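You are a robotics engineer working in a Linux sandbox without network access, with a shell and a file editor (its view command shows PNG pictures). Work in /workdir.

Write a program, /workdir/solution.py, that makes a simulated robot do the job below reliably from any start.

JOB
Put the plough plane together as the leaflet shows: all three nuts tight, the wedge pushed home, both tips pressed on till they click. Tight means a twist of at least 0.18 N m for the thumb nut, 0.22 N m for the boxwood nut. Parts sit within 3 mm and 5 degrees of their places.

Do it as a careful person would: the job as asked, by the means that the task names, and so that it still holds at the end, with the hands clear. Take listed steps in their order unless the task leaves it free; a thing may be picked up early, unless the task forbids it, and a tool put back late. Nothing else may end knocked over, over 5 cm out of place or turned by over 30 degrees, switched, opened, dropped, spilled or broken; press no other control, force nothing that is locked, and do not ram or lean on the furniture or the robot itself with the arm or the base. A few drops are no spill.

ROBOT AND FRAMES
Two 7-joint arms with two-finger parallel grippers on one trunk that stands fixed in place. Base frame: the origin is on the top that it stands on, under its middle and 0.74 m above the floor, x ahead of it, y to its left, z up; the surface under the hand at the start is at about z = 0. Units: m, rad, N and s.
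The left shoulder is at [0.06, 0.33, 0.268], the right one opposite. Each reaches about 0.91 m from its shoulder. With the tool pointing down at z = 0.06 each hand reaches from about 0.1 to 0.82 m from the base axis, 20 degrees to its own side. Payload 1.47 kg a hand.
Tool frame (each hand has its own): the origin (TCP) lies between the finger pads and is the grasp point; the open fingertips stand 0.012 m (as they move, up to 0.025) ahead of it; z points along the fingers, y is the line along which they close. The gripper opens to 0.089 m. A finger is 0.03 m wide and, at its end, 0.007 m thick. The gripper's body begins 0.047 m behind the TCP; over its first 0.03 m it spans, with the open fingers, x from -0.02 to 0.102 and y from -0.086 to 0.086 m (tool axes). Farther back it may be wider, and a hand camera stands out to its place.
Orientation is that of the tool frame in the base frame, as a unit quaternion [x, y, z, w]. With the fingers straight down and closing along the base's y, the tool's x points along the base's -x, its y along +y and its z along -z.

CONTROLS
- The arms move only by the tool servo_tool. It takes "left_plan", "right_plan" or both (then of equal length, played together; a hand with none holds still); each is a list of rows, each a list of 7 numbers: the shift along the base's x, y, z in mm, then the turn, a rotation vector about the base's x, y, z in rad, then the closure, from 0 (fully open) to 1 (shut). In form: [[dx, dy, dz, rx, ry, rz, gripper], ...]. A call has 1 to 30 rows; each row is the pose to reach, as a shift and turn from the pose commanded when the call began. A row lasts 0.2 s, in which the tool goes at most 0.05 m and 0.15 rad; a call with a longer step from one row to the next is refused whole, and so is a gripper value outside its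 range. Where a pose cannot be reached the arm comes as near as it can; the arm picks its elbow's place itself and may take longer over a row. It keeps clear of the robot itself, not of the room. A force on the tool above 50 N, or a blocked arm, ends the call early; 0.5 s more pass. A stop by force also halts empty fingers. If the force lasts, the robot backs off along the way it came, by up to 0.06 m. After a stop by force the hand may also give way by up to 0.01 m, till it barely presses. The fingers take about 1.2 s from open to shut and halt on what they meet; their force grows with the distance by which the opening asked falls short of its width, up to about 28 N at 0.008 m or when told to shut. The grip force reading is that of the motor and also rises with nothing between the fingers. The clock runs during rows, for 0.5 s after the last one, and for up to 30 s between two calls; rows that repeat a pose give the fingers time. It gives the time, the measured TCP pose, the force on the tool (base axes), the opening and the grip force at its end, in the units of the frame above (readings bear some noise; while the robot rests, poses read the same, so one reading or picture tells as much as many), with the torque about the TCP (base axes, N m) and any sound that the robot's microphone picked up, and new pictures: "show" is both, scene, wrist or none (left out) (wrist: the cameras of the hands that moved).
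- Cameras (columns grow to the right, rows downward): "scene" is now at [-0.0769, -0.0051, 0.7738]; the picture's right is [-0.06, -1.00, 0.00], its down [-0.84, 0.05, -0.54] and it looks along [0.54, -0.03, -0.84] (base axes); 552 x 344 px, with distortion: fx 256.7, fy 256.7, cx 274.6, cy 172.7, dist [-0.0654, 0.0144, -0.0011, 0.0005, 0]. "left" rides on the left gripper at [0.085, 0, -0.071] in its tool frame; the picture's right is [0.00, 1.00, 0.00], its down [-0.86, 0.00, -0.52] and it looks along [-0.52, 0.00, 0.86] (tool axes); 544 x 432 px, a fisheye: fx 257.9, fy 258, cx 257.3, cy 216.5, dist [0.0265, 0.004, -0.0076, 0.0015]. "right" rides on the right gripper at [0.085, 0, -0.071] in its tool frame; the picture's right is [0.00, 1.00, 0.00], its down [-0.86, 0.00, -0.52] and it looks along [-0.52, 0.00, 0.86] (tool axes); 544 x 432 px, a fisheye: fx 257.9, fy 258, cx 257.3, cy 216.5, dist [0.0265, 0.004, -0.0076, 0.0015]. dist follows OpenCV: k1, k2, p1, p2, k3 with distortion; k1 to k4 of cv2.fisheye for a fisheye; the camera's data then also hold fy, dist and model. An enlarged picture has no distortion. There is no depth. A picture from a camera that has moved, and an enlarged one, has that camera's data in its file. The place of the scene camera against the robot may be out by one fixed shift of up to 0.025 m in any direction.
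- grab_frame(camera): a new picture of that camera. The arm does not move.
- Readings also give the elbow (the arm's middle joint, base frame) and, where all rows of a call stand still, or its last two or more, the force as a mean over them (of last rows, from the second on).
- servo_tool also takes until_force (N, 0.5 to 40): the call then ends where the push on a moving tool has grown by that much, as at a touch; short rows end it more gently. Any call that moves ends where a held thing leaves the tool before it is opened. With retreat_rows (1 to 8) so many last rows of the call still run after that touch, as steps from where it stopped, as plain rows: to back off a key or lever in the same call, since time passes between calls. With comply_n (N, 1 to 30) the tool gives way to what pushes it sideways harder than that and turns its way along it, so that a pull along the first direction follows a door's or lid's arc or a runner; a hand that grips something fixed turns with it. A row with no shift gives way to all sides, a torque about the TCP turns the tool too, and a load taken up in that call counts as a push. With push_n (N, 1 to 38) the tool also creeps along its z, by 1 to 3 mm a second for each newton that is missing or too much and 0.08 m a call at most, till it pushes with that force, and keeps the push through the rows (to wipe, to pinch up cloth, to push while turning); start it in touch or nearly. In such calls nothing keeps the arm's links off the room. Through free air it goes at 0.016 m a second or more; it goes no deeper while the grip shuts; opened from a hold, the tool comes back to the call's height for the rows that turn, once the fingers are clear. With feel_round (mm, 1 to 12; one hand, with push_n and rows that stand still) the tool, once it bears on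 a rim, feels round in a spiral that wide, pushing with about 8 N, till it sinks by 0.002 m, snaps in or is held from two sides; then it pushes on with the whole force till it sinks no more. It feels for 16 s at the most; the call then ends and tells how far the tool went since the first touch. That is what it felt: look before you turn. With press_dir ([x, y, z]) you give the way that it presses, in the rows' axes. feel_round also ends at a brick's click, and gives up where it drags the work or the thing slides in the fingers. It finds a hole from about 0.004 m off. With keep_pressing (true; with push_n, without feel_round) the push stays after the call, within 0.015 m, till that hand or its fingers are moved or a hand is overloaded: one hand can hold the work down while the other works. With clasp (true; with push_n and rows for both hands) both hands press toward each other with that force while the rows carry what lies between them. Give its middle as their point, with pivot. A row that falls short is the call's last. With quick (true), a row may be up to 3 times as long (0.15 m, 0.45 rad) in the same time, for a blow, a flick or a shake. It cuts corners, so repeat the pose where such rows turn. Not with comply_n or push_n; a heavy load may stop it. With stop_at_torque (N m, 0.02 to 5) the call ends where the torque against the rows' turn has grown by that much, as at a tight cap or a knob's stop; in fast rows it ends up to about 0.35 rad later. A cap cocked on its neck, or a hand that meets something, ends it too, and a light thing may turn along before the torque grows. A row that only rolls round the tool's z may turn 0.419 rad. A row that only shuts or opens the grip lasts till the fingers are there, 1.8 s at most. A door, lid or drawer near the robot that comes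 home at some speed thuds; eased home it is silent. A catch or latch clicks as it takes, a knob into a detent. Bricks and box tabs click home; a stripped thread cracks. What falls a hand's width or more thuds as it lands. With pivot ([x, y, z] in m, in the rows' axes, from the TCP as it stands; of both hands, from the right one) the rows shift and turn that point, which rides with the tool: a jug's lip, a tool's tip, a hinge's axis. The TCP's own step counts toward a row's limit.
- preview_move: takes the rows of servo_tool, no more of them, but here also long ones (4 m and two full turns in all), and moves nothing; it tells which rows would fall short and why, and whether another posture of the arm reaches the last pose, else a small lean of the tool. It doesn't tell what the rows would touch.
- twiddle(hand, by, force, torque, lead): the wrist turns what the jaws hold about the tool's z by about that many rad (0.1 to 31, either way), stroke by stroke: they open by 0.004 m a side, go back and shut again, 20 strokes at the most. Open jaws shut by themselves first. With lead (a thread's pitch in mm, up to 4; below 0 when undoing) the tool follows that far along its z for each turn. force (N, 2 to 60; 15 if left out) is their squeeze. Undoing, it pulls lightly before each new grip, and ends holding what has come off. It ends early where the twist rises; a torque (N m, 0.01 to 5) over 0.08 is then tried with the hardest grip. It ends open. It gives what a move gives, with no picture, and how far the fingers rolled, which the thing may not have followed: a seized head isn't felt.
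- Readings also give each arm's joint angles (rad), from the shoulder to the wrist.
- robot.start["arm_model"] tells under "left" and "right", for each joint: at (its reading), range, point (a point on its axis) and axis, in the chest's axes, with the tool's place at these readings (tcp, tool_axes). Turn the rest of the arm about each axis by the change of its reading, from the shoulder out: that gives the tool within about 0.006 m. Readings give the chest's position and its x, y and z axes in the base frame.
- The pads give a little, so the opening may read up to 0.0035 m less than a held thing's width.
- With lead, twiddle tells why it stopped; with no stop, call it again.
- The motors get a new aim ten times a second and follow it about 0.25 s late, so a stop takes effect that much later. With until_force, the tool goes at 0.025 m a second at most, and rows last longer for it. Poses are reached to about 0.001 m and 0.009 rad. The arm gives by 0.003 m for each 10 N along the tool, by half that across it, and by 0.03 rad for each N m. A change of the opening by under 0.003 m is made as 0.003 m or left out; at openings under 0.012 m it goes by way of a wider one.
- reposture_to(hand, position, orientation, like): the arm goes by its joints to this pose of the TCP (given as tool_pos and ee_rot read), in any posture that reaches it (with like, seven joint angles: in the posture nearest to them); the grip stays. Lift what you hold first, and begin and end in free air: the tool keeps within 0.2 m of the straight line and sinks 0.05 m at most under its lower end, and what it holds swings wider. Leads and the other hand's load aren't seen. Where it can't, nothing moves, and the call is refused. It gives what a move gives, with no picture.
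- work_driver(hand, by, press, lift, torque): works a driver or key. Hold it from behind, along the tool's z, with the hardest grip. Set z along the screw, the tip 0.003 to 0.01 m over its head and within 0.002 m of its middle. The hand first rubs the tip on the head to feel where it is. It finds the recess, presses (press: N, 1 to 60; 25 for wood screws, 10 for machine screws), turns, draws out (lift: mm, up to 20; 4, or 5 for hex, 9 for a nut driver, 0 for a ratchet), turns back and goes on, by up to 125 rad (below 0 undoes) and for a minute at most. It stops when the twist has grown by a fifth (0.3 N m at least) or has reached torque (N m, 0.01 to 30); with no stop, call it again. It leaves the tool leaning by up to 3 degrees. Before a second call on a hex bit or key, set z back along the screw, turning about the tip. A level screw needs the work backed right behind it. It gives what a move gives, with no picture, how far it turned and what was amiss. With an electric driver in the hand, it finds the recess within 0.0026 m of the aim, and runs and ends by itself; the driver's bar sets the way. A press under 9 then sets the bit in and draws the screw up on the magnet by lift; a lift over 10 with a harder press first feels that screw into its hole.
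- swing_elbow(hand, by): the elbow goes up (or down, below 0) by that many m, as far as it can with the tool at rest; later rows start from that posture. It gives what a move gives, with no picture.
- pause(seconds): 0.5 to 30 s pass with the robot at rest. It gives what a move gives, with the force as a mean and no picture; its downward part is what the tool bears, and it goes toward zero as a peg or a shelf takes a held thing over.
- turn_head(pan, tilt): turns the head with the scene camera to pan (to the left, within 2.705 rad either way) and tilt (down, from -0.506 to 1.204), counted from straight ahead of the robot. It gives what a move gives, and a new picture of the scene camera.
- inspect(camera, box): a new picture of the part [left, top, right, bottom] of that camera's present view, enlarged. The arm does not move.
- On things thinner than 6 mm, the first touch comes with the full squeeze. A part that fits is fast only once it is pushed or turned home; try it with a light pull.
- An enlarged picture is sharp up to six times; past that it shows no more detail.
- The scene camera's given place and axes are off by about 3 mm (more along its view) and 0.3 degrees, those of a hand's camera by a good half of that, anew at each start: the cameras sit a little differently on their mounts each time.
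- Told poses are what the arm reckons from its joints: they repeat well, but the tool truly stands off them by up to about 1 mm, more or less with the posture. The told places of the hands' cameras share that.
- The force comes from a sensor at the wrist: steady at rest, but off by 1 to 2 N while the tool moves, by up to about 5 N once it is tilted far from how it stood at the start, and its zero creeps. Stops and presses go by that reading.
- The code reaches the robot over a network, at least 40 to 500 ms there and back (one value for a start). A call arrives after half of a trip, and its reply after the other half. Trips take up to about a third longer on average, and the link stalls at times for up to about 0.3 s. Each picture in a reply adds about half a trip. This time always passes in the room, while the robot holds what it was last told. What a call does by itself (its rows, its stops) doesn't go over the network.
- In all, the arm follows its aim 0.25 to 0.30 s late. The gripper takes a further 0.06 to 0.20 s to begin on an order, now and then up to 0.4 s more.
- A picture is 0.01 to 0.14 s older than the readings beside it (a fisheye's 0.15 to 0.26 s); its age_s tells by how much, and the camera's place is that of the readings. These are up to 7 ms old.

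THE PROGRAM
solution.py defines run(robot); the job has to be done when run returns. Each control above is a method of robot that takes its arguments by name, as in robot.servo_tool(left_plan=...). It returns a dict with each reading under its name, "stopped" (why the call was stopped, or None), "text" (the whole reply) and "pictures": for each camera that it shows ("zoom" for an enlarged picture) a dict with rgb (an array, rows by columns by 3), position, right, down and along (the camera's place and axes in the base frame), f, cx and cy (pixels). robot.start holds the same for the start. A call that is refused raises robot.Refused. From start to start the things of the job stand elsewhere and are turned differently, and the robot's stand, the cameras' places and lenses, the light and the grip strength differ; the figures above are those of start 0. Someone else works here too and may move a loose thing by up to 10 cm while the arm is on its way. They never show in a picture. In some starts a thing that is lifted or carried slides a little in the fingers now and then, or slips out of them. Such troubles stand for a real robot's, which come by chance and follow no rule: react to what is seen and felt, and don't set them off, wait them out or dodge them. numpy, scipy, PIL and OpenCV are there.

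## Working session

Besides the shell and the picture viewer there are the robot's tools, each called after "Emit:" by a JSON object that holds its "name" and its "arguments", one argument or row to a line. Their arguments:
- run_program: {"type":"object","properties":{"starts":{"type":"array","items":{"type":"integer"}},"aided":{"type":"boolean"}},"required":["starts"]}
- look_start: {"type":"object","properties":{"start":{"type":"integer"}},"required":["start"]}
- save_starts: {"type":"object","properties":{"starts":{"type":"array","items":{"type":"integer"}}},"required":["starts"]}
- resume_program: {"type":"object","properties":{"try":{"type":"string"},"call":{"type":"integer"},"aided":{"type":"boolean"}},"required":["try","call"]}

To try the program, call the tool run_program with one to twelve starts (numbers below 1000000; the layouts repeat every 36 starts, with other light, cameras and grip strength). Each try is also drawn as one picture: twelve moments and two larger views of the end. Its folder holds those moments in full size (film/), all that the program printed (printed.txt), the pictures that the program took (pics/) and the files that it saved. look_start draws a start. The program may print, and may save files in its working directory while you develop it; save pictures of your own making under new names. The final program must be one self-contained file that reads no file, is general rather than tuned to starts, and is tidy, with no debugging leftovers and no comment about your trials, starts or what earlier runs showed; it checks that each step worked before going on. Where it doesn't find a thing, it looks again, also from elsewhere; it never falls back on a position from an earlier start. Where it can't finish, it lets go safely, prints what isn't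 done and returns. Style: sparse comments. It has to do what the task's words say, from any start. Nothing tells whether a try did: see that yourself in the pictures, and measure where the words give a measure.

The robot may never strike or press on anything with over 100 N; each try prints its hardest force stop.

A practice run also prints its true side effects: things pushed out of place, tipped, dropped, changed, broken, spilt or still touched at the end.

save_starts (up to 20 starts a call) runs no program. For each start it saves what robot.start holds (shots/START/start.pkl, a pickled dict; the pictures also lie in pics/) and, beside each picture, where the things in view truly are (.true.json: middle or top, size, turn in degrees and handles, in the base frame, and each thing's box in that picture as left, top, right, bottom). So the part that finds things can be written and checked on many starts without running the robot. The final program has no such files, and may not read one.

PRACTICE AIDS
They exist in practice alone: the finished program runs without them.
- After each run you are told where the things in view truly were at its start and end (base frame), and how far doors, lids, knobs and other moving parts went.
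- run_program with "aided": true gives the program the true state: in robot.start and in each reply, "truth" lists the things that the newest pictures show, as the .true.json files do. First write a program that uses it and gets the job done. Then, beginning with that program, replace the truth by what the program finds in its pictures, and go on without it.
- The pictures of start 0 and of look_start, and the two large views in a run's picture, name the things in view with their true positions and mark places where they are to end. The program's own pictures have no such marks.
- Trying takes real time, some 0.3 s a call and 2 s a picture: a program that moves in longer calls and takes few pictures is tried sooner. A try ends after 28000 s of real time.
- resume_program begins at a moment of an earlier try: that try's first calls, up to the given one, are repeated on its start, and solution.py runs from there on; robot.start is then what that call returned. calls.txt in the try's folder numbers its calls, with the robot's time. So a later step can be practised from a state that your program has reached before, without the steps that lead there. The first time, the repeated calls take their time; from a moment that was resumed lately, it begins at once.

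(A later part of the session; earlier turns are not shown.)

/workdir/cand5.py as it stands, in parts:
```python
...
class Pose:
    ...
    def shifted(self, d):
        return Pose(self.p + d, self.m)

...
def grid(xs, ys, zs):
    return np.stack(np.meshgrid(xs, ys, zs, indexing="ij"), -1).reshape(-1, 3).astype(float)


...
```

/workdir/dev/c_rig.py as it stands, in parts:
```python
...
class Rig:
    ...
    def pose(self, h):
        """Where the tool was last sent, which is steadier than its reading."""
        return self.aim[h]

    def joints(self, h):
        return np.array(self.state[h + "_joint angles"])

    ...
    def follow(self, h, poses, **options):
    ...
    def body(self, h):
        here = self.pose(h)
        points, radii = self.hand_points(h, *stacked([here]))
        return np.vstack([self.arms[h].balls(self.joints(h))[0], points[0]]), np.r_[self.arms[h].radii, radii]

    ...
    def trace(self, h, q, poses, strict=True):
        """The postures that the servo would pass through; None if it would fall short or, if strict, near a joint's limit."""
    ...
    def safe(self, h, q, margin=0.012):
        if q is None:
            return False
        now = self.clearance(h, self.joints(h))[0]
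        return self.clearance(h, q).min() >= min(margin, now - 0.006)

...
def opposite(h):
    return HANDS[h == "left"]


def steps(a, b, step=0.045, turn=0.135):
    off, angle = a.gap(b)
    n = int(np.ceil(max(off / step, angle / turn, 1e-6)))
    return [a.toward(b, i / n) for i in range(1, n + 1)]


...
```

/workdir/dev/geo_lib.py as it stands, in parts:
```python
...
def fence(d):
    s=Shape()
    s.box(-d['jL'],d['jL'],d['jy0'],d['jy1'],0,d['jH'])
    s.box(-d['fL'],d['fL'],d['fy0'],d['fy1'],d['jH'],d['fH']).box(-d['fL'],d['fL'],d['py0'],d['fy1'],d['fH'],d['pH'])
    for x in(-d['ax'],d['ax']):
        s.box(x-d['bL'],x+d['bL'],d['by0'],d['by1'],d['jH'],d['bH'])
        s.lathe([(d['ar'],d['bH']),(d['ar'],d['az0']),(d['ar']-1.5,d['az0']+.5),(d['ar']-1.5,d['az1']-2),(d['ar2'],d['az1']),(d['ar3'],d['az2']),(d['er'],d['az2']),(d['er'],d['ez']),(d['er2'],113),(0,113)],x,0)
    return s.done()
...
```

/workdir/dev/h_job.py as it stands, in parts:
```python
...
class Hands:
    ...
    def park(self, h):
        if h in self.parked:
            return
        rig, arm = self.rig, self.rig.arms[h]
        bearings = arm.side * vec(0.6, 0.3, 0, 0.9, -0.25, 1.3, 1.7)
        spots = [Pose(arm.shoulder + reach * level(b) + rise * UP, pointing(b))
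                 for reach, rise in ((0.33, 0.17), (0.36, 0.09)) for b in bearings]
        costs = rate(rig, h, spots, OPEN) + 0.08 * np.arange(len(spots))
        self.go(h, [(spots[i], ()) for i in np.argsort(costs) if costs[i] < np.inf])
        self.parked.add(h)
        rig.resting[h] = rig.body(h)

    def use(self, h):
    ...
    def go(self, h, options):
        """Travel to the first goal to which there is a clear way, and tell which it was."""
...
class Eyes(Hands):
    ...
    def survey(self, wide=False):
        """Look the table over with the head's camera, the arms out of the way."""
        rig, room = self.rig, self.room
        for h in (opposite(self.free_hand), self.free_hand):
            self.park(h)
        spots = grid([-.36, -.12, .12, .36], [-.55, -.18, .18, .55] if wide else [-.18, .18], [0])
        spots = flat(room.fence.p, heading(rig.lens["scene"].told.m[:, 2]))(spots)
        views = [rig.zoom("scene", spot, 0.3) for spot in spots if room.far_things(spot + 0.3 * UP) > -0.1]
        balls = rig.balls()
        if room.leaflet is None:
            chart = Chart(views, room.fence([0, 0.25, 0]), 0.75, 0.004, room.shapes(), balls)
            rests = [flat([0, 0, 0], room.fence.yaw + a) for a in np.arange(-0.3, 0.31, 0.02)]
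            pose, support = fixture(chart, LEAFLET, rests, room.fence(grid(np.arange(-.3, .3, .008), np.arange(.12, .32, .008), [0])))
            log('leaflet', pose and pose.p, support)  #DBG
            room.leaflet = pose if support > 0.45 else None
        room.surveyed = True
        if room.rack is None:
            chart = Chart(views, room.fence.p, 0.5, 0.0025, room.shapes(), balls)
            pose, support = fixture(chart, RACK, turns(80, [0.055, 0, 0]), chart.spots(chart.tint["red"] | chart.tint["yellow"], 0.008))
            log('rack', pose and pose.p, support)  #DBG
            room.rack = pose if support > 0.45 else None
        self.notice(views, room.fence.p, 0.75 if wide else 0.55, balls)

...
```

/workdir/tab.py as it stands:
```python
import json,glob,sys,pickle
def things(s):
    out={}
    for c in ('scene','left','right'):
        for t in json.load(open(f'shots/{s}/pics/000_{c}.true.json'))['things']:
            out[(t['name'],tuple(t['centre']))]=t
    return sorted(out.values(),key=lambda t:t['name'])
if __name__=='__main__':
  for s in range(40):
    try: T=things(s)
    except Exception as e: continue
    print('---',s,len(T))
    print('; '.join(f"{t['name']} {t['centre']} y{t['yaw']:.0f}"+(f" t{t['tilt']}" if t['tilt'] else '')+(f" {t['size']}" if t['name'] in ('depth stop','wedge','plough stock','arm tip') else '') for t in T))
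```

```bash
cd /workdir && python3 - <<'EOF'
p='dev/h_job.py'; s=open(p).read()
old='''        self.go(h, [(spots[i], ()) for i in np.argsort(costs) if costs[i] < np.inf])
        self.parked.add(h)
        rig.resting[h] = rig.body(h)
'''
new='''        for tries_left in (3, 2, 1, 0):
            try:
                self.go(h, [(spots[i], ()) for i in np.argsort(costs) if costs[i] < np.inf])
                break
            except Awkward:
                if self.room.surveyed or not tries_left or not self.leave_wall(h):
                    raise
        self.parked.add(h)
        rig.resting[h] = rig.body(h)

    def leave_wall(self, h):
        """Draw the raised hand away from the wall in the posture that it has; tells whether there was room for that."""
        rig, here = self.rig, self.rig.pose(h)
        for by in grid([0, 0.05, -0.05], [-0.11], [0.08, 0.04, 0]):
            path = steps(here, here.shifted(self.room.fence.m @ by))
            if rig.safe(h, rig.trace(h, rig.joints(h), path, strict=False)):
                return not rig.follow(h, path)["stopped"]
        return False
'''
assert s.count(old)==1; s=s.replace(old,new)
old='''        for h in (opposite(self.free_hand), self.free_hand):
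            self.park(h)
        spots = grid('''
new='''        for h in (opposite(self.free_hand), self.free_hand):
            try:
                self.park(h)
            except Awkward:
                # A first look past the arm may show that it has more room than was allowed for.
                if room.surveyed:
                    raise
        spots = grid('''
assert s.count(old)==1; s=s.replace(old,new)
open(p,'w').write(s)
EOF
cat build.py | head -40; grep -n "^def grid" -A4 dev/*.py
```

```text
"""python3 build.py [final] [resume=path] [stop=i]"""
import sys,os,re
a=dict(x.split('=') if '=' in x else (x,1) for x in sys.argv[1:])
P=[p for p in('a_geom','b_arm','d_shape','e_parts','c_rig','f_find','g_plan','h_job') if os.path.exists(f'dev/{p}.py')]
src=''.join(open(f'dev/{p}.py').read() for p in P)
if 'final' in a:
    src=''.join(l for l in src.splitlines(True) if '#DBG' not in l)
else:
    src+=f"\nRESUME={os.path.abspath(a['resume']) if 'resume' in a else None!r}\nSTOP_AT={a.get('stop')}\nONLY=[{a.get('only','')}]\n"+open('dev/dbg.py').read()+open('dev/truth.py').read()
    if 'resume' in a:
        import pickle; print('resume at call',pickle.load(open(a['resume'],'rb'))['n'])
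    if 'extra' in a: src+=open(a['extra']).read()
compile(src,'solution.py','exec'); open('solution.py','w').write(src)
dev/a_geom.py:120:def grid(xs, ys, zs):
dev/a_geom.py-121-    return np.stack(np.meshgrid(xs, ys, zs, indexing="ij"), -1).reshape(-1, 3).astype(float)
```

Emit:
{"name": "save_starts", "arguments": {
  "starts": [764,800,836,872,908,944,980,1016,601,602,603,604,605,606,607,608,609,610,611,612]
}}

```text
shots/764: start.pkl, pics/000_scene.true.json, pics/000_right.true.json, pics/000_left.true.json
shots/800: start.pkl, pics/000_scene.true.json, pics/000_right.true.json, pics/000_left.true.json
shots/836: start.pkl, pics/000_scene.true.json, pics/000_right.true.json, pics/000_left.true.json
shots/872: start.pkl, pics/000_scene.true.json, pics/000_right.true.json, pics/000_left.true.json
shots/908: start.pkl, pics/000_scene.true.json, pics/000_right.true.json, pics/000_left.true.json
shots/944: start.pkl, pics/000_scene.true.json, pics/000_right.true.json, pics/000_left.true.json
shots/980: start.pkl, pics/000_scene.true.json, pics/000_right.true.json, pics/000_left.true.json
shots/1016: start.pkl, pics/000_scene.true.json, pics/000_right.true.json, pics/000_left.true.json
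shots/601: start.pkl, pics/000_scene.true.json, pics/000_right.true.json, pics/000_left.true.json
shots/602: start.pkl, pics/000_scene.true.json, pics/000_right.true.json, pics/000_left.true.json
shots/603: start.pkl, pics/000_scene.true.json, pics/000_right.true.json, pics/000_left.true.json
shots/604: start.pkl, pics/000_scene.true.json, pics/000_right.true.json, pics/000_left.true.json
shots/605: start.pkl, pics/000_scene.true.json, pics/000_right.true.json, pics/000_left.true.json
shots/606: start.pkl, pics/000_scene.true.json, pics/000_right.true.json, pics/000_left.true.json
shots/607: start.pkl, pics/000_scene.true.json, pics/000_right.true.json, pics/000_left.true.json
shots/608: start.pkl, pics/000_scene.true.json, pics/000_right.true.json, pics/000_left.true.json
shots/609: start.pkl, pics/000_scene.true.json, pics/000_right.true.json, pics/000_left.true.json
shots/610: start.pkl, pics/000_scene.true.json, pics/000_right.true.json, pics/000_left.true.json
shots/611: start.pkl, pics/000_scene.true.json, pics/000_right.true.json, pics/000_left.true.json
shots/612: start.pkl, pics/000_scene.true.json, pics/000_right.true.json, pics/000_left.true.json
```

```bash
cd /workdir && python3 build.py final && cp solution.py cand5.py && cp final_v4.py solution.py && ALL=$(ls shots | sort -n) && A=$(echo "$ALL" | awk 'NR%2==0') && B=$(echo "$ALL" | awk 'NR%2==1') && (OMP_NUM_THREADS=1 python3 /tmp/park.py cand5.py $A > /tmp/pa.txt 2>&1 & OMP_NUM_THREADS=1 python3 /tmp/park.py cand5.py $B > /tmp/pb.txt 2>&1; wait); sort -n /tmp/pa.txt /tmp/pb.txt | cut -c1-170
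```

```text
0 0 [0.101 0.233] 3 0.2s worst 0.127 lS lS rS rS 
0 36 [0.101 0.233] 3 0.1s worst 0.186 lS lS rS rS 
0 612 [0.101 0.233] 3 0.2s worst 0.121 lS lS rS rS 
1 1 [-0.078  0.218] 0 0.9s worst 0.137 lJ rS rS 
1 37 [-0.078  0.218] 0 0.9s worst 0.092 lJ rS rS 
2 2 [0.01  0.212] -4 0.2s worst 0.043 rS:0.043>0.043#0 rS lS lS 
2 38 [0.01  0.212] -4 0.1s worst 0.076 rS rS lS lS 
3 3 [0.055 0.236] 2 0.2s worst 0.143 rS rS lS lS 
3 39 [0.055 0.235] 2 0.1s worst 0.113 rS rS lS lS 
4 4 [0.042 0.227] 1 0.2s worst 0.192 lS lS rS rS 
5 5 [0.081 0.235] 3 0.9s worst 0.113 rJ lS lS 
6 6 [-0.044  0.221] 6 0.2s worst 0.197 rS rS lS lS 
7 7 [0.057 0.241] -2 0.1s worst 0.117 rS rS lS lS 
8 1016 [-0.09   0.231] -3 0.1s worst 0.13 lS lS rS rS 
8 332 [-0.09   0.231] -3 17.0s worst 0.047 lS lJ:0.175>0.047#84 lS lS lJ rS rS 
8 368 [-0.09   0.231] -3 0.1s worst 0.131 lS lS rS rS 
8 404 [-0.09   0.231] -3 0.1s worst 0.128 lS lS rS rS 
8 440 [-0.09   0.231] -3 0.1s worst 0.126 lS lS rS rS 
8 476 [-0.09   0.231] -3 0.1s worst 0.1 lS lS rS rS 
8 512 [-0.09   0.231] -3 0.1s worst 0.132 lS lS rS rS 
8 548 [-0.09   0.231] -3 0.2s worst 0.039 lS:0.039>0.039#20 lS rS rS 
8 584 [-0.09   0.231] -3 0.2s worst 0.126 lS lS rS rS 
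8 620 [-0.09   0.231] -3 0.1s worst 0.037 lS:0.037>0.037#20 lS rS rS 
8 656 [-0.09   0.231] -3 0.1s worst 0.025 lS:0.025>0.025#20 lS rS rS 
8 692 [-0.09   0.231] -3 0.1s worst 0.126 lS lS rS rS 
8 728 [-0.09   0.231] -3 20.2s worst 0.027 lS lJ:0.179>0.027#84 lJ rS rS 
8 764 [-0.09   0.231] -3 0.1s worst 0.069 lS lS rS rS 
8 8 [-0.09   0.231] -3 0.1s worst 0.095 lS lS rS rS 
8 800 [-0.09   0.231] -3 26.9s worst 0.028 lS:0.028>0.028#44 lS lJ lJ rS rS 
8 836 [-0.09   0.231] -3 0.2s worst 0.11 lS lS rS rS 
8 872 [-0.09   0.231] -3 0.1s worst 0.115 lS lS rS rS 
8 908 [-0.09   0.231] -3 0.1s worst 0.109 lS lS rS rS 
8 944 [-0.09   0.231] -3 0.1s worst 0.131 lS lS rS rS 
8 980 [-0.09   0.231] -3 0.1s worst 0.042 lS:0.042>0.042#20 lS rS rS 
9 9 [-0.048  0.245] 1 0.1s worst 0.203 rS rS lS lS 
10 10 [0.05 0.22] -2 0.2s worst 0.128 rS rS lS lS 
11 11 [0.083 0.228] 4 0.1s worst 0.159 rS rS lS lS 
12 12 [-0.031  0.219] 1 0.1s worst 0.097 rS rS lS lS 
13 13 [0.087 0.225] 1 0.2s worst 0.117 rS rS lS lS 
14 14 [0.08  0.243] 0 0.1s worst 0.127 rS rS lS lS 
15 15 [-0.009  0.242] 2 0.2s worst 0.155 rS rS lS lS 
16 16 [-0.016  0.237] -3 0.1s worst 0.193 rS rS lS lS 
17 17 [-0.001  0.218] 0 0.1s worst 0.188 lS lS rS rS 
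18 18 [0.056 0.232] 4 0.1s worst 0.165 rS rS lS lS 
19 19 [0.041 0.241] 0 0.2s worst 0.021 rS:0.021>0.021#16 rS lS lS 
20 20 [-0.01   0.233] 0 0.2s worst 0.112 rS rS lS lS 
21 21 [-0.065  0.241] 2 0.1s worst 0.17 rS rS lS lS 
22 22 [-0.015  0.212] 8 0.1s worst 0.195 rS rS lS lS 
23 23 [-0.014  0.24 ] 3 0.1s worst 0.122 rS rS lS lS 
24 24 [0.019 0.224] 0 0.1s worst 0.141 rS rS lS 
24 348 [0.019 0.224] 0 0.1s worst 0.179 rS rS lS 
24 384 [0.019 0.224] 0 0.1s worst 0.148 rS rS lS 
24 420 [0.019 0.224] 0 0.1s worst 0.133 rS rS lS 
24 456 [0.019 0.224] 0 0.1s worst 0.11 rS rS lS 
25 25 [-0.033  0.24 ] 1 0.1s worst 0.2 rS rS lS lS 
25 601 [-0.033  0.24 ] 1 0.1s worst 0.197 rS rS lS lS 
26 26 [0.004 0.233] 4 0.9s worst 0.077 lJ rS rS 
26 602 [0.004 0.233] 4 0.1s worst 0.121 lS lS rS rS 
27 27 [0.01  0.211] 3 0.1s worst 0.128 rS rS lS lS 
27 603 [0.01  0.211] 3 0.2s worst 0.123 rS rS lS lS 
28 28 [0.004 0.226] -2 0.6s worst 0.17 rS rS lS lS 
28 604 [0.005 0.226] -2 0.1s worst 0.136 rS rS lS lS 
29 29 [0.007 0.244] -1 0.1s worst 0.199 rS rS lS lS 
29 605 [0.007 0.244] -1 0.2s worst 0.181 rS rS lS lS 
30 30 [-0.023  0.243] -2 0.1s worst 0.166 lS lS rS rS 
30 606 [-0.023  0.243] -2 0.1s worst 0.177 lS lS rS rS 
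31 31 [-0.074  0.229] -5 0.9s worst 0.185 rJ lS lS 
31 607 [-0.074  0.229] -5 0.8s worst 0.161 rJ lS lS 
32 32 [-0.003  0.215] 8 0.1s worst 0.195 rS rS lS lS 
32 608 [-0.003  0.215] 8 0.1s worst 0.161 rS rS lS lS 
33 33 [0.093 0.223] -1 0.1s worst 0.183 lS lS rS rS 
33 609 [0.093 0.223] -1 0.1s worst 0.188 lS lS rS rS 
34 34 [-0.085  0.23 ] -5 0.1s worst 0.106 rS rS lS lS 
34 358 [-0.085  0.23 ] -5 0.2s worst 0.113 rS rS lS lS 
34 394 [-0.085  0.23 ] -5 0.1s worst 0.162 rS rS lS lS 
34 610 [-0.085  0.23 ] -5 0.1s worst 0.124 rS rS lS lS 
35 35 [-0.061  0.245] 2 0.1s worst 0.152 lS lS rS rS 
35 359 [-0.061  0.245] 2 0.1s worst 0.139 lS lS rS rS 
35 395 [-0.061  0.245] 2 0.1s worst 0.156 lS lS rS rS 
35 611 [-0.061  0.245] 2 0.8s worst 0.113 lJ rS rS 
```

```bash
cd /workdir && cp cand5.py final_v5.py && cp final_v5.py solution.py && diff final_v4.py solution.py; grep -n "DBG\|debug_\|log(" solution.py | head; python3 -m pyflakes solution.py 2>&1 | head
```

```text
556a557,563
> def leaflet_distance(points, pose, half):
>     x, y, z = np.moveaxis(pose.inv()(points), -1, 0)
>     slope = -y * np.cos(LEAFLET_LEAN) + z * np.sin(LEAFLET_LEAN)
>     face = np.stack([np.abs(x) - half, slope + np.interp(z, [.01, .07], [.012, -.001]), z - .267], -1)
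>     return norm(np.maximum(face, 0)) + np.minimum(face.max(-1), 0)
> 
> 
737a745
>         self.surveyed = False
764,767c772,776
<             x, y, z = np.moveaxis(self.leaflet.inv()(points), -1, 0)
<             slope = -y * np.cos(LEAFLET_LEAN) + z * np.sin(LEAFLET_LEAN)
<             face = np.stack([np.abs(x) - .22, slope + np.interp(z, [.01, .07], [.012, -.001]), z - .267], -1)
<             d.append(norm(np.maximum(face, 0)) + np.minimum(face.max(-1), 0))
---
>             d.append(leaflet_distance(points, self.leaflet, 0.22))
>         elif self.fence is not None and not self.surveyed:
>             # Till it has been looked for, the leaflet may stand anywhere along the wall, ahead of the arms' feet.
>             along_wall = leaflet_distance(points, self.fence * Pose([0, WALL - 0.24, 0]), 0.34)
>             d.append(np.maximum(along_wall, ARM_FOOT[0] + 0.1 - points[..., 0]))
1468c1477,1483
<         self.go(h, [(spots[i], ()) for i in np.argsort(costs) if costs[i] < np.inf])
---
>         for tries_left in (3, 2, 1, 0):
>             try:
>                 self.go(h, [(spots[i], ()) for i in np.argsort(costs) if costs[i] < np.inf])
>                 break
>             except Awkward:
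>                 if self.room.surveyed or not tries_left or not self.leave_wall(h):
>                     raise
1471a1487,1495
>     def leave_wall(self, h):
>         """Draw the raised hand away from the wall in the posture that it has; tells whether there was room for that."""
>         rig, here = self.rig, self.rig.pose(h)
>         for by in grid([0, 0.05, -0.05], [-0.11], [0.08, 0.04, 0]):
>             path = steps(here, here.shifted(self.room.fence.m @ by))
>             if rig.safe(h, rig.trace(h, rig.joints(h), path, strict=False)):
>                 return not rig.follow(h, path)["stopped"]
>         return False
> 
1567c1591,1596
<             self.park(h)
---
>             try:
>                 self.park(h)
>             except Awkward:
>                 # A first look past the arm may show that it has more room than was allowed for.
>                 if room.surveyed:
>                     raise
1576a1606
>         room.surveyed = True
1125:            image[inner > best] = np.log(cv2.remap(rgb, uv, None, cv2.INTER_LINEAR)[inner > best] + 8.0)
python3.13: No module named pyflakes
```

Emit:
{"name": "run_program", "arguments": {
  "starts": [332,728,800,336,337,338,339,340,341,342,343,344]
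}}

```text
start 332: the program ran to its end; ended at 755 s after 301 calls; force stops 0; side effects: none; picture: runs/060_start332/film.png
truly, at the start (base frame, m): plough stock middle [0.206, 0.157, 0.02], turned 151.0 degrees; wedge middle [0.507, -0.044, 0.006], turned -8.0 degrees; depth stop middle [0.698, 0.282, 0.014], turned -161.0 degrees; spacer collar middle [0.266, 0.007, 0.006], turned -114.0 degrees; brass washer middle [0.695, -0.035, 0.019], turned 0.0 degrees; spacer collar middle [0.237, -0.06, 0.006], turned 10.0 degrees; brass washer middle [0.75, -0.035, 0.019], turned 0.0 degrees; thumb nut middle [0.695, 0.116, 0.008], turned 117.0 degrees; boxwood nut middle [0.482, 0.189, 0.008], turned 90.0 degrees; arm tip middle [0.399, 0.196, 0.009], turned 165.0 degrees; boxwood nut middle [0.745, 0.272, 0.008], turned 95.0 degrees; arm tip middle [0.652, -0.137, 0.009], turned -143.0 degrees; leaflet middle [0.415, 0.362, 0.133], turned -3.0 degrees; plough fence middle [0.5, 0.056, 0.061], turned 0.0 degrees
truly, at the end (base frame, m): plough stock middle [0.499, 0.036, 0.07], turned 0.0 degrees; wedge middle [0.524, 0.015, 0.065], turned 130.0 degrees; depth stop middle [0.499, 0.038, 0.086], turned 0.0 degrees; spacer collar middle [0.439, 0.036, 0.044], turned -129.0 degrees; brass washer middle [0.44, 0.035, 0.082], turned 15.0 degrees; spacer collar middle [0.56, 0.036, 0.044], turned -18.0 degrees; brass washer middle [0.56, 0.035, 0.082], turned 0.0 degrees; thumb nut middle [0.499, 0.031, 0.09], turned -128.0 degrees; boxwood nut middle [0.439, 0.036, 0.092], turned -127.0 degrees; arm tip middle [0.439, 0.036, 0.113], turned -180.0 degrees; boxwood nut middle [0.559, 0.035, 0.092], turned -155.0 degrees; arm tip middle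 [0.559, 0.035, 0.113], turned -127.0 degrees; leaflet middle [0.415, 0.362, 0.133], turned -3.0 degrees
With the wedge: the wedge was not caught by the fingers.
The plough plane is assembled.

start 728: the program ran to its end; ended at 797 s after 299 calls; force stops 0; side effects: none; picture: runs/060_start728/film.png
truly, at the start (base frame, m): plough stock middle [0.206, 0.157, 0.02], turned 151.0 degrees; wedge middle [0.507, -0.044, 0.006], turned -8.0 degrees; depth stop middle [0.698, 0.282, 0.014], turned -161.0 degrees; spacer collar middle [0.266, 0.008, 0.006], turned -114.0 degrees; brass washer middle [0.695, -0.035, 0.019], turned 0.0 degrees; spacer collar middle [0.237, -0.06, 0.006], turned 10.0 degrees; brass washer middle [0.75, -0.035, 0.019], turned 0.0 degrees; thumb nut middle [0.695, 0.116, 0.008], turned 117.0 degrees; boxwood nut middle [0.482, 0.189, 0.008], turned 90.0 degrees; arm tip middle [0.399, 0.196, 0.009], turned 165.0 degrees; boxwood nut middle [0.745, 0.273, 0.008], turned 95.0 degrees; arm tip middle [0.652, -0.137, 0.009], turned -143.0 degrees; leaflet middle [0.415, 0.362, 0.133], turned -3.0 degrees; plough fence middle [0.5, 0.056, 0.061], turned 0.0 degrees
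truly, at the end (base frame, m): plough stock middle [0.5, 0.036, 0.07], turned 0.0 degrees; wedge middle [0.525, 0.015, 0.065], turned 130.0 degrees; depth stop middle [0.5, 0.038, 0.086], turned 0.0 degrees; spacer collar middle [0.44, 0.036, 0.044], turned -130.0 degrees; brass washer middle [0.44, 0.036, 0.082], turned 15.0 degrees; spacer collar middle [0.56, 0.036, 0.044], turned -20.0 degrees; brass washer middle [0.56, 0.036, 0.082], turned 0.0 degrees; thumb nut middle [0.5, 0.032, 0.09], turned -127.0 degrees; boxwood nut middle [0.44, 0.036, 0.092], turned -113.0 degrees; arm tip middle [0.44, 0.036, 0.113], turned 180.0 degrees; boxwood nut middle [0.56, 0.036, 0.092], turned -154.0 degrees; arm tip middle [0.56, 0.036, 0.113], turned -128.0 degrees; leaflet middle [0.415, 0.362, 0.133], turned -3.0 degrees
With the wedge: the wedge was not caught by the fingers.
The plough plane is assembled.

start 800: the program ran to its end; ended at 752 s after 310 calls; force stops 0; side effects: none; picture: runs/060_start800/film.png
truly, at the start (base frame, m): plough stock middle [0.206, 0.157, 0.02], turned 151.0 degrees; wedge middle [0.507, -0.044, 0.006], turned -8.0 degrees; depth stop middle [0.698, 0.282, 0.014], turned -161.0 degrees; spacer collar middle [0.266, 0.007, 0.006], turned -114.0 degrees; brass washer middle [0.695, -0.035, 0.019], turned 0.0 degrees; spacer collar middle [0.237, -0.06, 0.006], turned 10.0 degrees; brass washer middle [0.75, -0.035, 0.019], turned 0.0 degrees; thumb nut middle [0.695, 0.116, 0.008], turned 117.0 degrees; boxwood nut middle [0.482, 0.189, 0.008], turned 90.0 degrees; arm tip middle [0.399, 0.196, 0.009], turned 165.0 degrees; boxwood nut middle [0.745, 0.272, 0.008], turned 95.0 degrees; arm tip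 middle [0.652, -0.137, 0.009], turned -143.0 degrees; leaflet middle [0.415, 0.362, 0.133], turned -3.0 degrees; plough fence middle [0.5, 0.056, 0.061], turned 0.0 degrees
truly, at the end (base frame, m): plough stock middle [0.499, 0.036, 0.07], turned 0.0 degrees; wedge middle [0.524, 0.015, 0.065], turned 130.0 degrees; depth stop middle [0.5, 0.038, 0.086], turned -1.0 degrees; spacer collar middle [0.44, 0.036, 0.044], turned -129.0 degrees; brass washer middle [0.44, 0.036, 0.082], turned 16.0 degrees; spacer collar middle [0.559, 0.035, 0.044], turned -17.0 degrees; brass washer middle [0.559, 0.035, 0.082], turned 2.0 degrees; thumb nut middle [0.499, 0.031, 0.09], turned -125.0 degrees; boxwood nut middle [0.439, 0.035, 0.092], turned -129.0 degrees; arm tip middle [0.439, 0.035, 0.113], turned 178.0 degrees; boxwood nut middle [0.559, 0.035, 0.092], turned -154.0 degrees; arm tip middle [0.559, 0.035, 0.113], turned -128.0 degrees; leaflet middle [0.415, 0.362, 0.133], turned -3.0 degrees
With the wedge: the wedge was not caught by the fingers.
The plough plane is assembled.

start 336: the program ran to its end; ended at 611 s after 275 calls; force stops 0; side effects: none; picture: runs/060_start336/film.png
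truly, at the start (base frame, m): plough stock middle [0.627, 0.185, 0.02], turned -32.0 degrees; wedge middle [0.497, -0.151, 0.006], turned 141.0 degrees; depth stop middle [0.237, 0.111, 0.009], turned -54.0 degrees; spacer collar middle [0.668, -0.169, 0.006], turned -100.0 degrees; brass washer middle [0.305, 0.035, 0.019], turned -180.0 degrees; spacer collar middle [0.688, 0.008, 0.006], turned -27.0 degrees; brass washer middle [0.25, 0.035, 0.019], turned -180.0 degrees; thumb nut middle [0.213, -0.075, 0.008], turned -149.0 degrees; boxwood nut middle [0.417, 0.074, 0.008], turned 172.0 degrees; arm tip middle [0.375, -0.193, 0.009], turned 167.0 degrees; boxwood nut middle [0.325, -0.066, 0.008], turned -115.0 degrees; arm tip middle [0.244, -0.185, 0.009], turned -160.0 degrees; leaflet middle [0.533, -0.35, 0.133], turned -179.0 degrees; plough fence middle [0.5, -0.056, 0.061], turned -180.0 degrees
truly, at the end (base frame, m): plough stock middle [0.5, -0.036, 0.07], turned -180.0 degrees; wedge middle [0.475, -0.015, 0.065], turned -50.0 degrees; depth stop middle [0.501, -0.037, 0.086], turned -180.0 degrees; spacer collar middle [0.44, -0.035, 0.044], turned -69.0 degrees; brass washer middle [0.561, -0.036, 0.082], turned -165.0 degrees; spacer collar middle [0.561, -0.036, 0.044], turned -28.0 degrees; brass washer middle [0.441, -0.035, 0.082], turned -158.0 degrees; thumb nut middle [0.5, -0.031, 0.09], turned 28.0 degrees; boxwood nut middle [0.56, -0.035, 0.092], turned -45.0 degrees; arm tip middle [0.56, -0.035, 0.113], turned 167.0 degrees; boxwood nut middle [0.44, -0.035, 0.092], turned 42.0 degrees; arm tip middle [0.44, -0.035, 0.113], turned -130.0 degrees; leaflet middle [0.533, -0.35, 0.133], turned -179.0 degrees
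The plough plane is assembled.

start 337: the program ran to its end; ended at 672 s after 297 calls; force stops 0; side effects: none; picture: runs/060_start337/film.png
truly, at the start (base frame, m): plough stock middle [0.729, 0.215, 0.02], turned 37.0 degrees; wedge middle [0.787, -0.035, 0.006], turned -179.0 degrees; depth stop middle [0.504, 0.068, 0.009], turned 10.0 degrees; spacer collar middle [0.663, -0.214, 0.006], turned 109.0 degrees; brass washer middle [0.355, 0.035, 0.019], turned -180.0 degrees; spacer collar middle [0.571, 0.042, 0.006], turned 125.0 degrees; brass washer middle [0.3, 0.035, 0.019], turned 180.0 degrees; thumb nut middle [0.348, -0.212, 0.008], turned 159.0 degrees; boxwood nut middle [0.53, 0.136, 0.008], turned -159.0 degrees; arm tip middle [0.395, -0.075, 0.009], turned 163.0 degrees; boxwood nut middle [0.341, -0.034, 0.008], turned 179.0 degrees; arm tip middle [0.524, -0.215, 0.009], turned 43.0 degrees; leaflet middle [0.465, -0.356, 0.133], turned -179.0 degrees; plough fence middle [0.55, -0.056, 0.061], turned 180.0 degrees
truly, at the end (base frame, m): plough stock middle [0.55, -0.035, 0.07], turned -180.0 degrees; wedge middle [0.525, -0.015, 0.065], turned -50.0 degrees; depth stop middle [0.55, -0.037, 0.086], turned -180.0 degrees; spacer collar middle [0.49, -0.035, 0.044], turned 142.0 degrees; brass washer middle [0.611, -0.036, 0.082], turned -165.0 degrees; spacer collar middle [0.611, -0.036, 0.044], turned 125.0 degrees; brass washer middle [0.49, -0.035, 0.082], turned -180.0 degrees; thumb nut middle [0.55, -0.031, 0.09], turned -70.0 degrees; boxwood nut middle [0.61, -0.035, 0.092], turned -33.0 degrees; arm tip middle [0.61, -0.035, 0.113], turned 178.0 degrees; boxwood nut middle [0.49, -0.035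, 0.092], turned -40.0 degrees; arm tip middle [0.49, -0.035, 0.113], turned 42.0 degrees; leaflet middle [0.465, -0.356, 0.133], turned -179.0 degrees
With the spacer collar: the spacer collar was not caught by the fingers.
With the thumb nut: the thumb nut is not tight on its seat.
The plough plane is assembled.

start 338: the program ran to its end; ended at 751 s after 290 calls; force stops 0; side effects: none; picture: runs/060_start338/film.png
truly, at the start (base frame, m): plough stock middle [0.722, 0.008, 0.02], turned 11.0 degrees; wedge middle [0.457, -0.148, 0.006], turned -150.0 degrees; depth stop middle [0.345, -0.15, 0.009], turned 20.0 degrees; spacer collar middle [0.591, 0.205, 0.006], turned -40.0 degrees; brass washer middle [0.255, 0.035, 0.019], turned -180.0 degrees; spacer collar middle [0.559, 0.041, 0.006], turned 4.0 degrees; brass washer middle [0.2, 0.035, 0.019], turned -180.0 degrees; thumb nut middle [0.471, 0.127, 0.008], turned -98.0 degrees; boxwood nut middle [0.273, -0.058, 0.008], turned 158.0 degrees; arm tip middle [0.48, -0.212, 0.009], turned -172.0 degrees; boxwood nut middle [0.197, -0.15, 0.008], turned 76.0 degrees; arm tip middle [0.624, -0.19, 0.009], turned 151.0 degrees; leaflet middle [0.37, -0.375, 0.133], turned 180.0 degrees; plough fence middle [0.45, -0.056, 0.061], turned -180.0 degrees
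truly, at the end (base frame, m): plough stock middle [0.45, -0.036, 0.07], turned -180.0 degrees; wedge middle [0.425, -0.015, 0.065], turned -50.0 degrees; depth stop middle [0.45, -0.038, 0.086], turned -180.0 degrees; spacer collar middle [0.39, -0.036, 0.044], turned -70.0 degrees; brass washer middle [0.51, -0.036, 0.082], turned -164.0 degrees; spacer collar middle [0.51, -0.036, 0.044], turned 1.0 degrees; brass washer middle [0.39, -0.036, 0.082], turned -165.0 degrees; thumb nut middle [0.45, -0.032, 0.09], turned 33.0 degrees; boxwood nut middle [0.51, -0.035, 0.092], turned -44.0 degrees; arm tip middle [0.51, -0.035, 0.113], turned 173.0 degrees; boxwood nut middle [0.39, -0.035, 0.092], turned -113.0 degrees; arm tip middle [0.39, -0.035, 0.113], turned 152.0 degrees; leaflet middle [0.37, -0.375, 0.133], turned 180.0 degrees
With the depth stop: the depth stop was not caught by the fingers.
The plough plane is assembled.

start 339: the program ran to its end; ended at 676 s after 299 calls; force stops 0; side effects: none; picture: runs/060_start339/film.png
truly, at the start (base frame, m): plough stock middle [0.739, 0.11, 0.02], turned 138.0 degrees; wedge middle [0.501, -0.206, 0.006], turned -66.0 degrees; depth stop middle [0.278, -0.095, 0.009], turned 76.0 degrees; spacer collar middle [0.715, -0.184, 0.006], turned -35.0 degrees; brass washer middle [0.355, 0.035, 0.019], turned -180.0 degrees; spacer collar middle [0.836, -0.146, 0.006], turned 134.0 degrees; brass washer middle [0.3, 0.035, 0.019], turned 180.0 degrees; thumb nut middle [0.367, -0.115, 0.008], turned 145.0 degrees; boxwood nut middle [0.7, -0.073, 0.008], turned -143.0 degrees; arm tip middle [0.377, 0.117, 0.009], turned 107.0 degrees; boxwood nut middle [0.182, -0.218,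 0.008], turned -87.0 degrees; arm tip middle [0.292, -0.068, 0.009], turned 124.0 degrees; plough fence middle [0.55, -0.056, 0.061], turned 180.0 degrees; leaflet middle [0.562, -0.373, 0.133], turned -178.0 degrees
truly, at the end (base frame, m): plough stock middle [0.55, -0.036, 0.07], turned -180.0 degrees; wedge middle [0.525, -0.015, 0.065], turned -50.0 degrees; depth stop middle [0.55, -0.038, 0.086], turned 179.0 degrees; spacer collar middle [0.61, -0.035, 0.044], turned -17.0 degrees; brass washer middle [0.611, -0.035, 0.082], turned -165.0 degrees; brass washer middle [0.49, -0.035, 0.082], turned -180.0 degrees; thumb nut middle [0.55, -0.032, 0.09], turned -53.0 degrees; boxwood nut middle [0.61, -0.036, 0.092], turned 12.0 degrees; arm tip middle [0.61, -0.036, 0.113], turned 106.0 degrees; boxwood nut middle [0.49, -0.036, 0.092], turned 115.0 degrees; arm tip middle [0.49, -0.036, 0.113], turned 138.0 degrees; leaflet middle [0.562, -0.373, 0.133], turned -178.0 degrees
The plough plane is assembled.

start 340: the program ran to its end; ended at 752 s after 298 calls; force stops 0; side effects: none; picture: runs/060_start340/film.png
truly, at the start (base frame, m): plough stock middle [0.854, 0.028, 0.02], turned -113.0 degrees; wedge middle [0.674, -0.192, 0.006], turned -67.0 degrees; depth stop middle [0.399, 0.127, 0.009], turned -86.0 degrees; spacer collar middle [0.647, -0.074, 0.006], turned -50.0 degrees; brass washer middle [0.305, 0.035, 0.019], turned -180.0 degrees; spacer collar middle [0.6, -0.17, 0.006], turned 37.0 degrees; brass washer middle [0.25, 0.035, 0.019], turned 180.0 degrees; thumb nut middle [0.333, -0.075, 0.008], turned 153.0 degrees; boxwood nut middle [0.434, -0.184, 0.008], turned -7.0 degrees; arm tip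 middle [0.381, 0.198, 0.009], turned -60.0 degrees; boxwood nut middle [0.549, 0.068, 0.008], turned -67.0 degrees; arm tip middle [0.531, -0.219, 0.009], turned 57.0 degrees; plough fence middle [0.5, -0.056, 0.061], turned 180.0 degrees; leaflet middle [0.511, -0.368, 0.133], turned 177.0 degrees
truly, at the end (base frame, m): plough stock middle [0.5, -0.036, 0.07], turned -180.0 degrees; wedge middle [0.475, -0.015, 0.065], turned -50.0 degrees; depth stop middle [0.5, -0.038, 0.086], turned -180.0 degrees; spacer collar middle [0.561, -0.036, 0.044], turned -80.0 degrees; brass washer middle [0.561, -0.036, 0.082], turned -165.0 degrees; spacer collar middle [0.441, -0.036, 0.044], turned 38.0 degrees; brass washer middle [0.441, -0.036, 0.082], turned -157.0 degrees; thumb nut middle [0.5, -0.032, 0.09], turned -50.0 degrees; boxwood nut middle [0.441, -0.036, 0.092], turned 135.0 degrees; arm tip middle [0.441, -0.036, 0.113], turned -90.0 degrees; boxwood nut middle [0.561, -0.035, 0.092], turned 68.0 degrees; arm tip middle [0.561, -0.035, 0.113], turned 72.0 degrees; leaflet middle [0.511, -0.368, 0.133], turned 177.0 degrees
With the wedge: the part slipped out of the fingers.
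The plough plane is assembled.

start 341: the program ran to its end; ended at 839 s after 553 calls; force stops 0; side effects: none; picture: runs/060_start341/film.png
truly, at the start (base frame, m): plough stock middle [0.228, 0.185, 0.02], turned -95.0 degrees; wedge middle [0.491, 0.168, 0.006], turned 19.0 degrees; depth stop middle [0.797, -0.013, 0.026], turned -105.0 degrees; spacer collar middle [0.098, 0.008, 0.006], turned -149.0 degrees; brass washer middle [0.695, -0.035, 0.019], turned 0.0 degrees; spacer collar middle [0.32, 0.018, 0.006], turned -74.0 degrees; brass washer middle [0.75, -0.035, 0.019], turned 0.0 degrees; thumb nut middle [0.732, 0.157, 0.008], turned -23.0 degrees; boxwood nut middle [0.413, -0.091, 0.008], turned -174.0 degrees; arm tip middle [0.738, -0.093, 0.009], turned 162.0 degrees; boxwood nut middle [0.507, -0.056, 0.008], turned 152.0 degrees; arm tip middle [0.57, -0.081, 0.009], turned -43.0 degrees; leaflet middle [0.499, 0.35, 0.133], turned 0.0 degrees; plough fence middle [0.5, 0.056, 0.061], turned 0.0 degrees
truly, at the end (base frame, m): plough stock middle [0.228, 0.092, 0.02], turned 140.0 degrees; wedge middle [0.491, 0.168, 0.006], turned 19.0 degrees; depth stop middle [0.658, -0.143, 0.009], turned -104.0 degrees; spacer collar middle [0.017, -0.007, 0.006], turned -133.0 degrees; brass washer middle [0.695, -0.035, 0.019], turned 0.0 degrees; spacer collar middle [0.44, 0.035, 0.044], turned -89.0 degrees; brass washer middle [0.75, -0.035, 0.019], turned 0.0 degrees; thumb nut middle [0.732, 0.157, 0.008], turned -23.0 degrees; boxwood nut middle [0.413, -0.091, 0.008], turned -174.0 degrees; arm tip middle [0.738, -0.093, 0.009], turned 162.0 degrees; boxwood nut middle [0.507, -0.056, 0.008], turned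 152.0 degrees; arm tip middle [0.57, -0.081, 0.009], turned -43.0 degrees; leaflet middle [0.499, 0.35, 0.133], turned 0.0 degrees
With the spacer collar: the spacer collar is not where it was.
With the spacer collar: no hand can get at the spacer collar.
With the spacer collar: the spacer collar is not where it was.
With the spacer collar: the spacer collar is not where it was.
With the spacer collar: the spacer collar is not where it was.
Stopped: no spacer collar is to be seen. Not done: spacer collar, stock, depth stop, thumb nut, brass washer, brass washer, boxwood nut, boxwood nut, wedge, arm tip, arm tip.

start 342: the program ran to its end; ended at 699 s after 312 calls; force stops 0; side effects: none; picture: runs/060_start342/film.png
truly, at the start (base frame, m): plough stock middle [0.841, 0.084, 0.02], turned 24.0 degrees; wedge middle [0.777, -0.063, 0.006], turned -14.0 degrees; depth stop middle [0.486, 0.108, 0.009], turned 110.0 degrees; spacer collar middle [0.698, -0.172, 0.006], turned -19.0 degrees; brass washer middle [0.305, 0.035, 0.019], turned -180.0 degrees; spacer collar middle [0.578, 0.193, 0.006], turned 15.0 degrees; brass washer middle [0.25, 0.035, 0.019], turned 180.0 degrees; thumb nut middle [0.372, -0.128, 0.008], turned 83.0 degrees; boxwood nut middle [0.276, -0.121, 0.008], turned 91.0 degrees; arm tip middle [0.606, 0.02, 0.009], turned -116.0 degrees; boxwood nut middle [0.301, 0.125, 0.008], turned 42.0 degrees; arm tip middle [0.385, 0.021, 0.009], turned -143.0 degrees; leaflet middle [0.451, -0.363, 0.133], turned -176.0 degrees; plough fence middle [0.5, -0.056, 0.061], turned 180.0 degrees
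truly, at the end (base frame, m): plough stock middle [0.499, -0.036, 0.07], turned 180.0 degrees; wedge middle [0.475, -0.015, 0.065], turned -50.0 degrees; depth stop middle [0.5, -0.037, 0.086], turned -180.0 degrees; spacer collar middle [0.44, -0.036, 0.044], turned 11.0 degrees; brass washer middle [0.56, -0.036, 0.082], turned -165.0 degrees; spacer collar middle [0.56, -0.035, 0.044], turned 0.0 degrees; brass washer middle [0.439, -0.036, 0.082], turned -165.0 degrees; thumb nut middle [0.499, -0.031, 0.09], turned -122.0 degrees; boxwood nut middle [0.56, -0.035, 0.092], turned -90.0 degrees; arm tip middle [0.56, -0.035, 0.113], turned -56.0 degrees; boxwood nut middle [0.44, -0.036, 0.092], turned -175.0 degrees; arm tip middle [0.44, -0.036, 0.113], turned 157.0 degrees; leaflet middle [0.451, -0.363, 0.133], turned -176.0 degrees
With the thumb nut: the part slipped out of the fingers.
With the thumb nut: the thumb nut is not where it was.
With the boxwood nut: the boxwood nut does not get down to the thread.
The plough plane is assembled.

start 343: the program ran to its end; ended at 607 s after 278 calls; force stops 0; side effects: none; picture: runs/060_start343/film.png
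truly, at the start (base frame, m): plough stock middle [0.724, 0.016, 0.02], turned 119.0 degrees; wedge middle [0.701, -0.189, 0.006], turned -59.0 degrees; depth stop middle [0.149, 0.118, 0.009], turned 153.0 degrees; spacer collar middle [0.596, -0.186, 0.006], turned -88.0 degrees; brass washer middle [0.305, 0.035, 0.019], turned -180.0 degrees; spacer collar middle [0.448, 0.1, 0.006], turned 91.0 degrees; brass washer middle [0.25, 0.035, 0.019], turned -180.0 degrees; thumb nut middle [0.263, -0.162, 0.008], turned 12.0 degrees; boxwood nut middle [0.363, -0.195, 0.008], turned 126.0 degrees; arm tip middle [0.272, -0.093, 0.009], turned -116.0 degrees; boxwood nut middle [0.377, 0.048, 0.008], turned 18.0 degrees; arm tip middle [0.457, -0.145, 0.009], turned -22.0 degrees; leaflet middle [0.459, -0.373, 0.133], turned 180.0 degrees; plough fence middle [0.5, -0.056, 0.061], turned -180.0 degrees
truly, at the end (base frame, m): plough stock middle [0.5, -0.036, 0.07], turned -180.0 degrees; wedge middle [0.475, -0.015, 0.065], turned -50.0 degrees; depth stop middle [0.5, -0.038, 0.086], turned -179.0 degrees; spacer collar middle [0.44, -0.035, 0.044], turned -92.0 degrees; brass washer middle [0.561, -0.036, 0.082], turned -165.0 degrees; spacer collar middle [0.56, -0.036, 0.044], turned 91.0 degrees; brass washer middle [0.441, -0.035, 0.082], turned -159.0 degrees; thumb nut middle [0.5, -0.031, 0.09], turned -171.0 degrees; boxwood nut middle [0.44, -0.035, 0.092], turned -92.0 degrees; arm tip middle [0.44, -0.035, 0.113], turned -101.0 degrees; boxwood nut middle [0.56, -0.035, 0.092], turned 158.0 degrees; arm tip middle [0.56, -0.035, 0.113], turned -7.0 degrees; leaflet middle [0.459, -0.373, 0.133], turned 180.0 degrees
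The plough plane is assembled.

start 344: the program ran to its end; ended at 612 s after 284 calls; force stops 0; side effects: none; picture: runs/060_start344/film.png
truly, at the start (base frame, m): plough stock middle [0.582, 0.108, 0.02], turned -73.0 degrees; wedge middle [0.489, -0.171, 0.006], turned -59.0 degrees; depth stop middle [0.242, 0.13, 0.009], turned -57.0 degrees; spacer collar middle [0.717, 0.028, 0.006], turned 40.0 degrees; brass washer middle [0.305, 0.035, 0.019], turned -180.0 degrees; spacer collar middle [0.808, -0.047, 0.006], turned 175.0 degrees; brass washer middle [0.25, 0.035, 0.019], turned -180.0 degrees; thumb nut middle [0.252, -0.052, 0.008], turned -177.0 degrees; boxwood nut middle [0.44, 0.096, 0.008], turned 121.0 degrees; arm tip middle [0.265, -0.232, 0.009], turned -41.0 degrees; boxwood nut middle [0.59, -0.144, 0.008], turned -98.0 degrees; arm tip middle [0.175, -0.088, 0.009], turned -166.0 degrees; leaflet middle [0.51, -0.365, 0.133], turned -180.0 degrees; plough fence middle [0.5, -0.056, 0.061], turned -180.0 degrees
truly, at the end (base frame, m): plough stock middle [0.5, -0.036, 0.07], turned 180.0 degrees; wedge middle [0.476, -0.015, 0.065], turned -50.0 degrees; depth stop middle [0.5, -0.038, 0.086], turned -180.0 degrees; spacer collar middle [0.561, -0.036, 0.044], turned 39.0 degrees; brass washer middle [0.56, -0.036, 0.082], turned -165.0 degrees; spacer collar middle [0.441, -0.036, 0.044], turned 159.0 degrees; brass washer middle [0.44, -0.036, 0.082], turned -164.0 degrees; thumb nut middle [0.5, -0.032, 0.09], turned -16.0 degrees; boxwood nut middle [0.44, -0.035, 0.092], turned -114.0 degrees; arm tip middle [0.56, -0.035, 0.113], turned -58.0 degrees; boxwood nut middle [0.56, -0.035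, 0.092], turned 90.0 degrees; arm tip middle [0.44, -0.035, 0.113], turned -136.0 degrees; leaflet middle [0.51, -0.365, 0.133], turned -180.0 degrees
With the arm tip: the arm tip is not where it was.
The plough plane is assembled.
```

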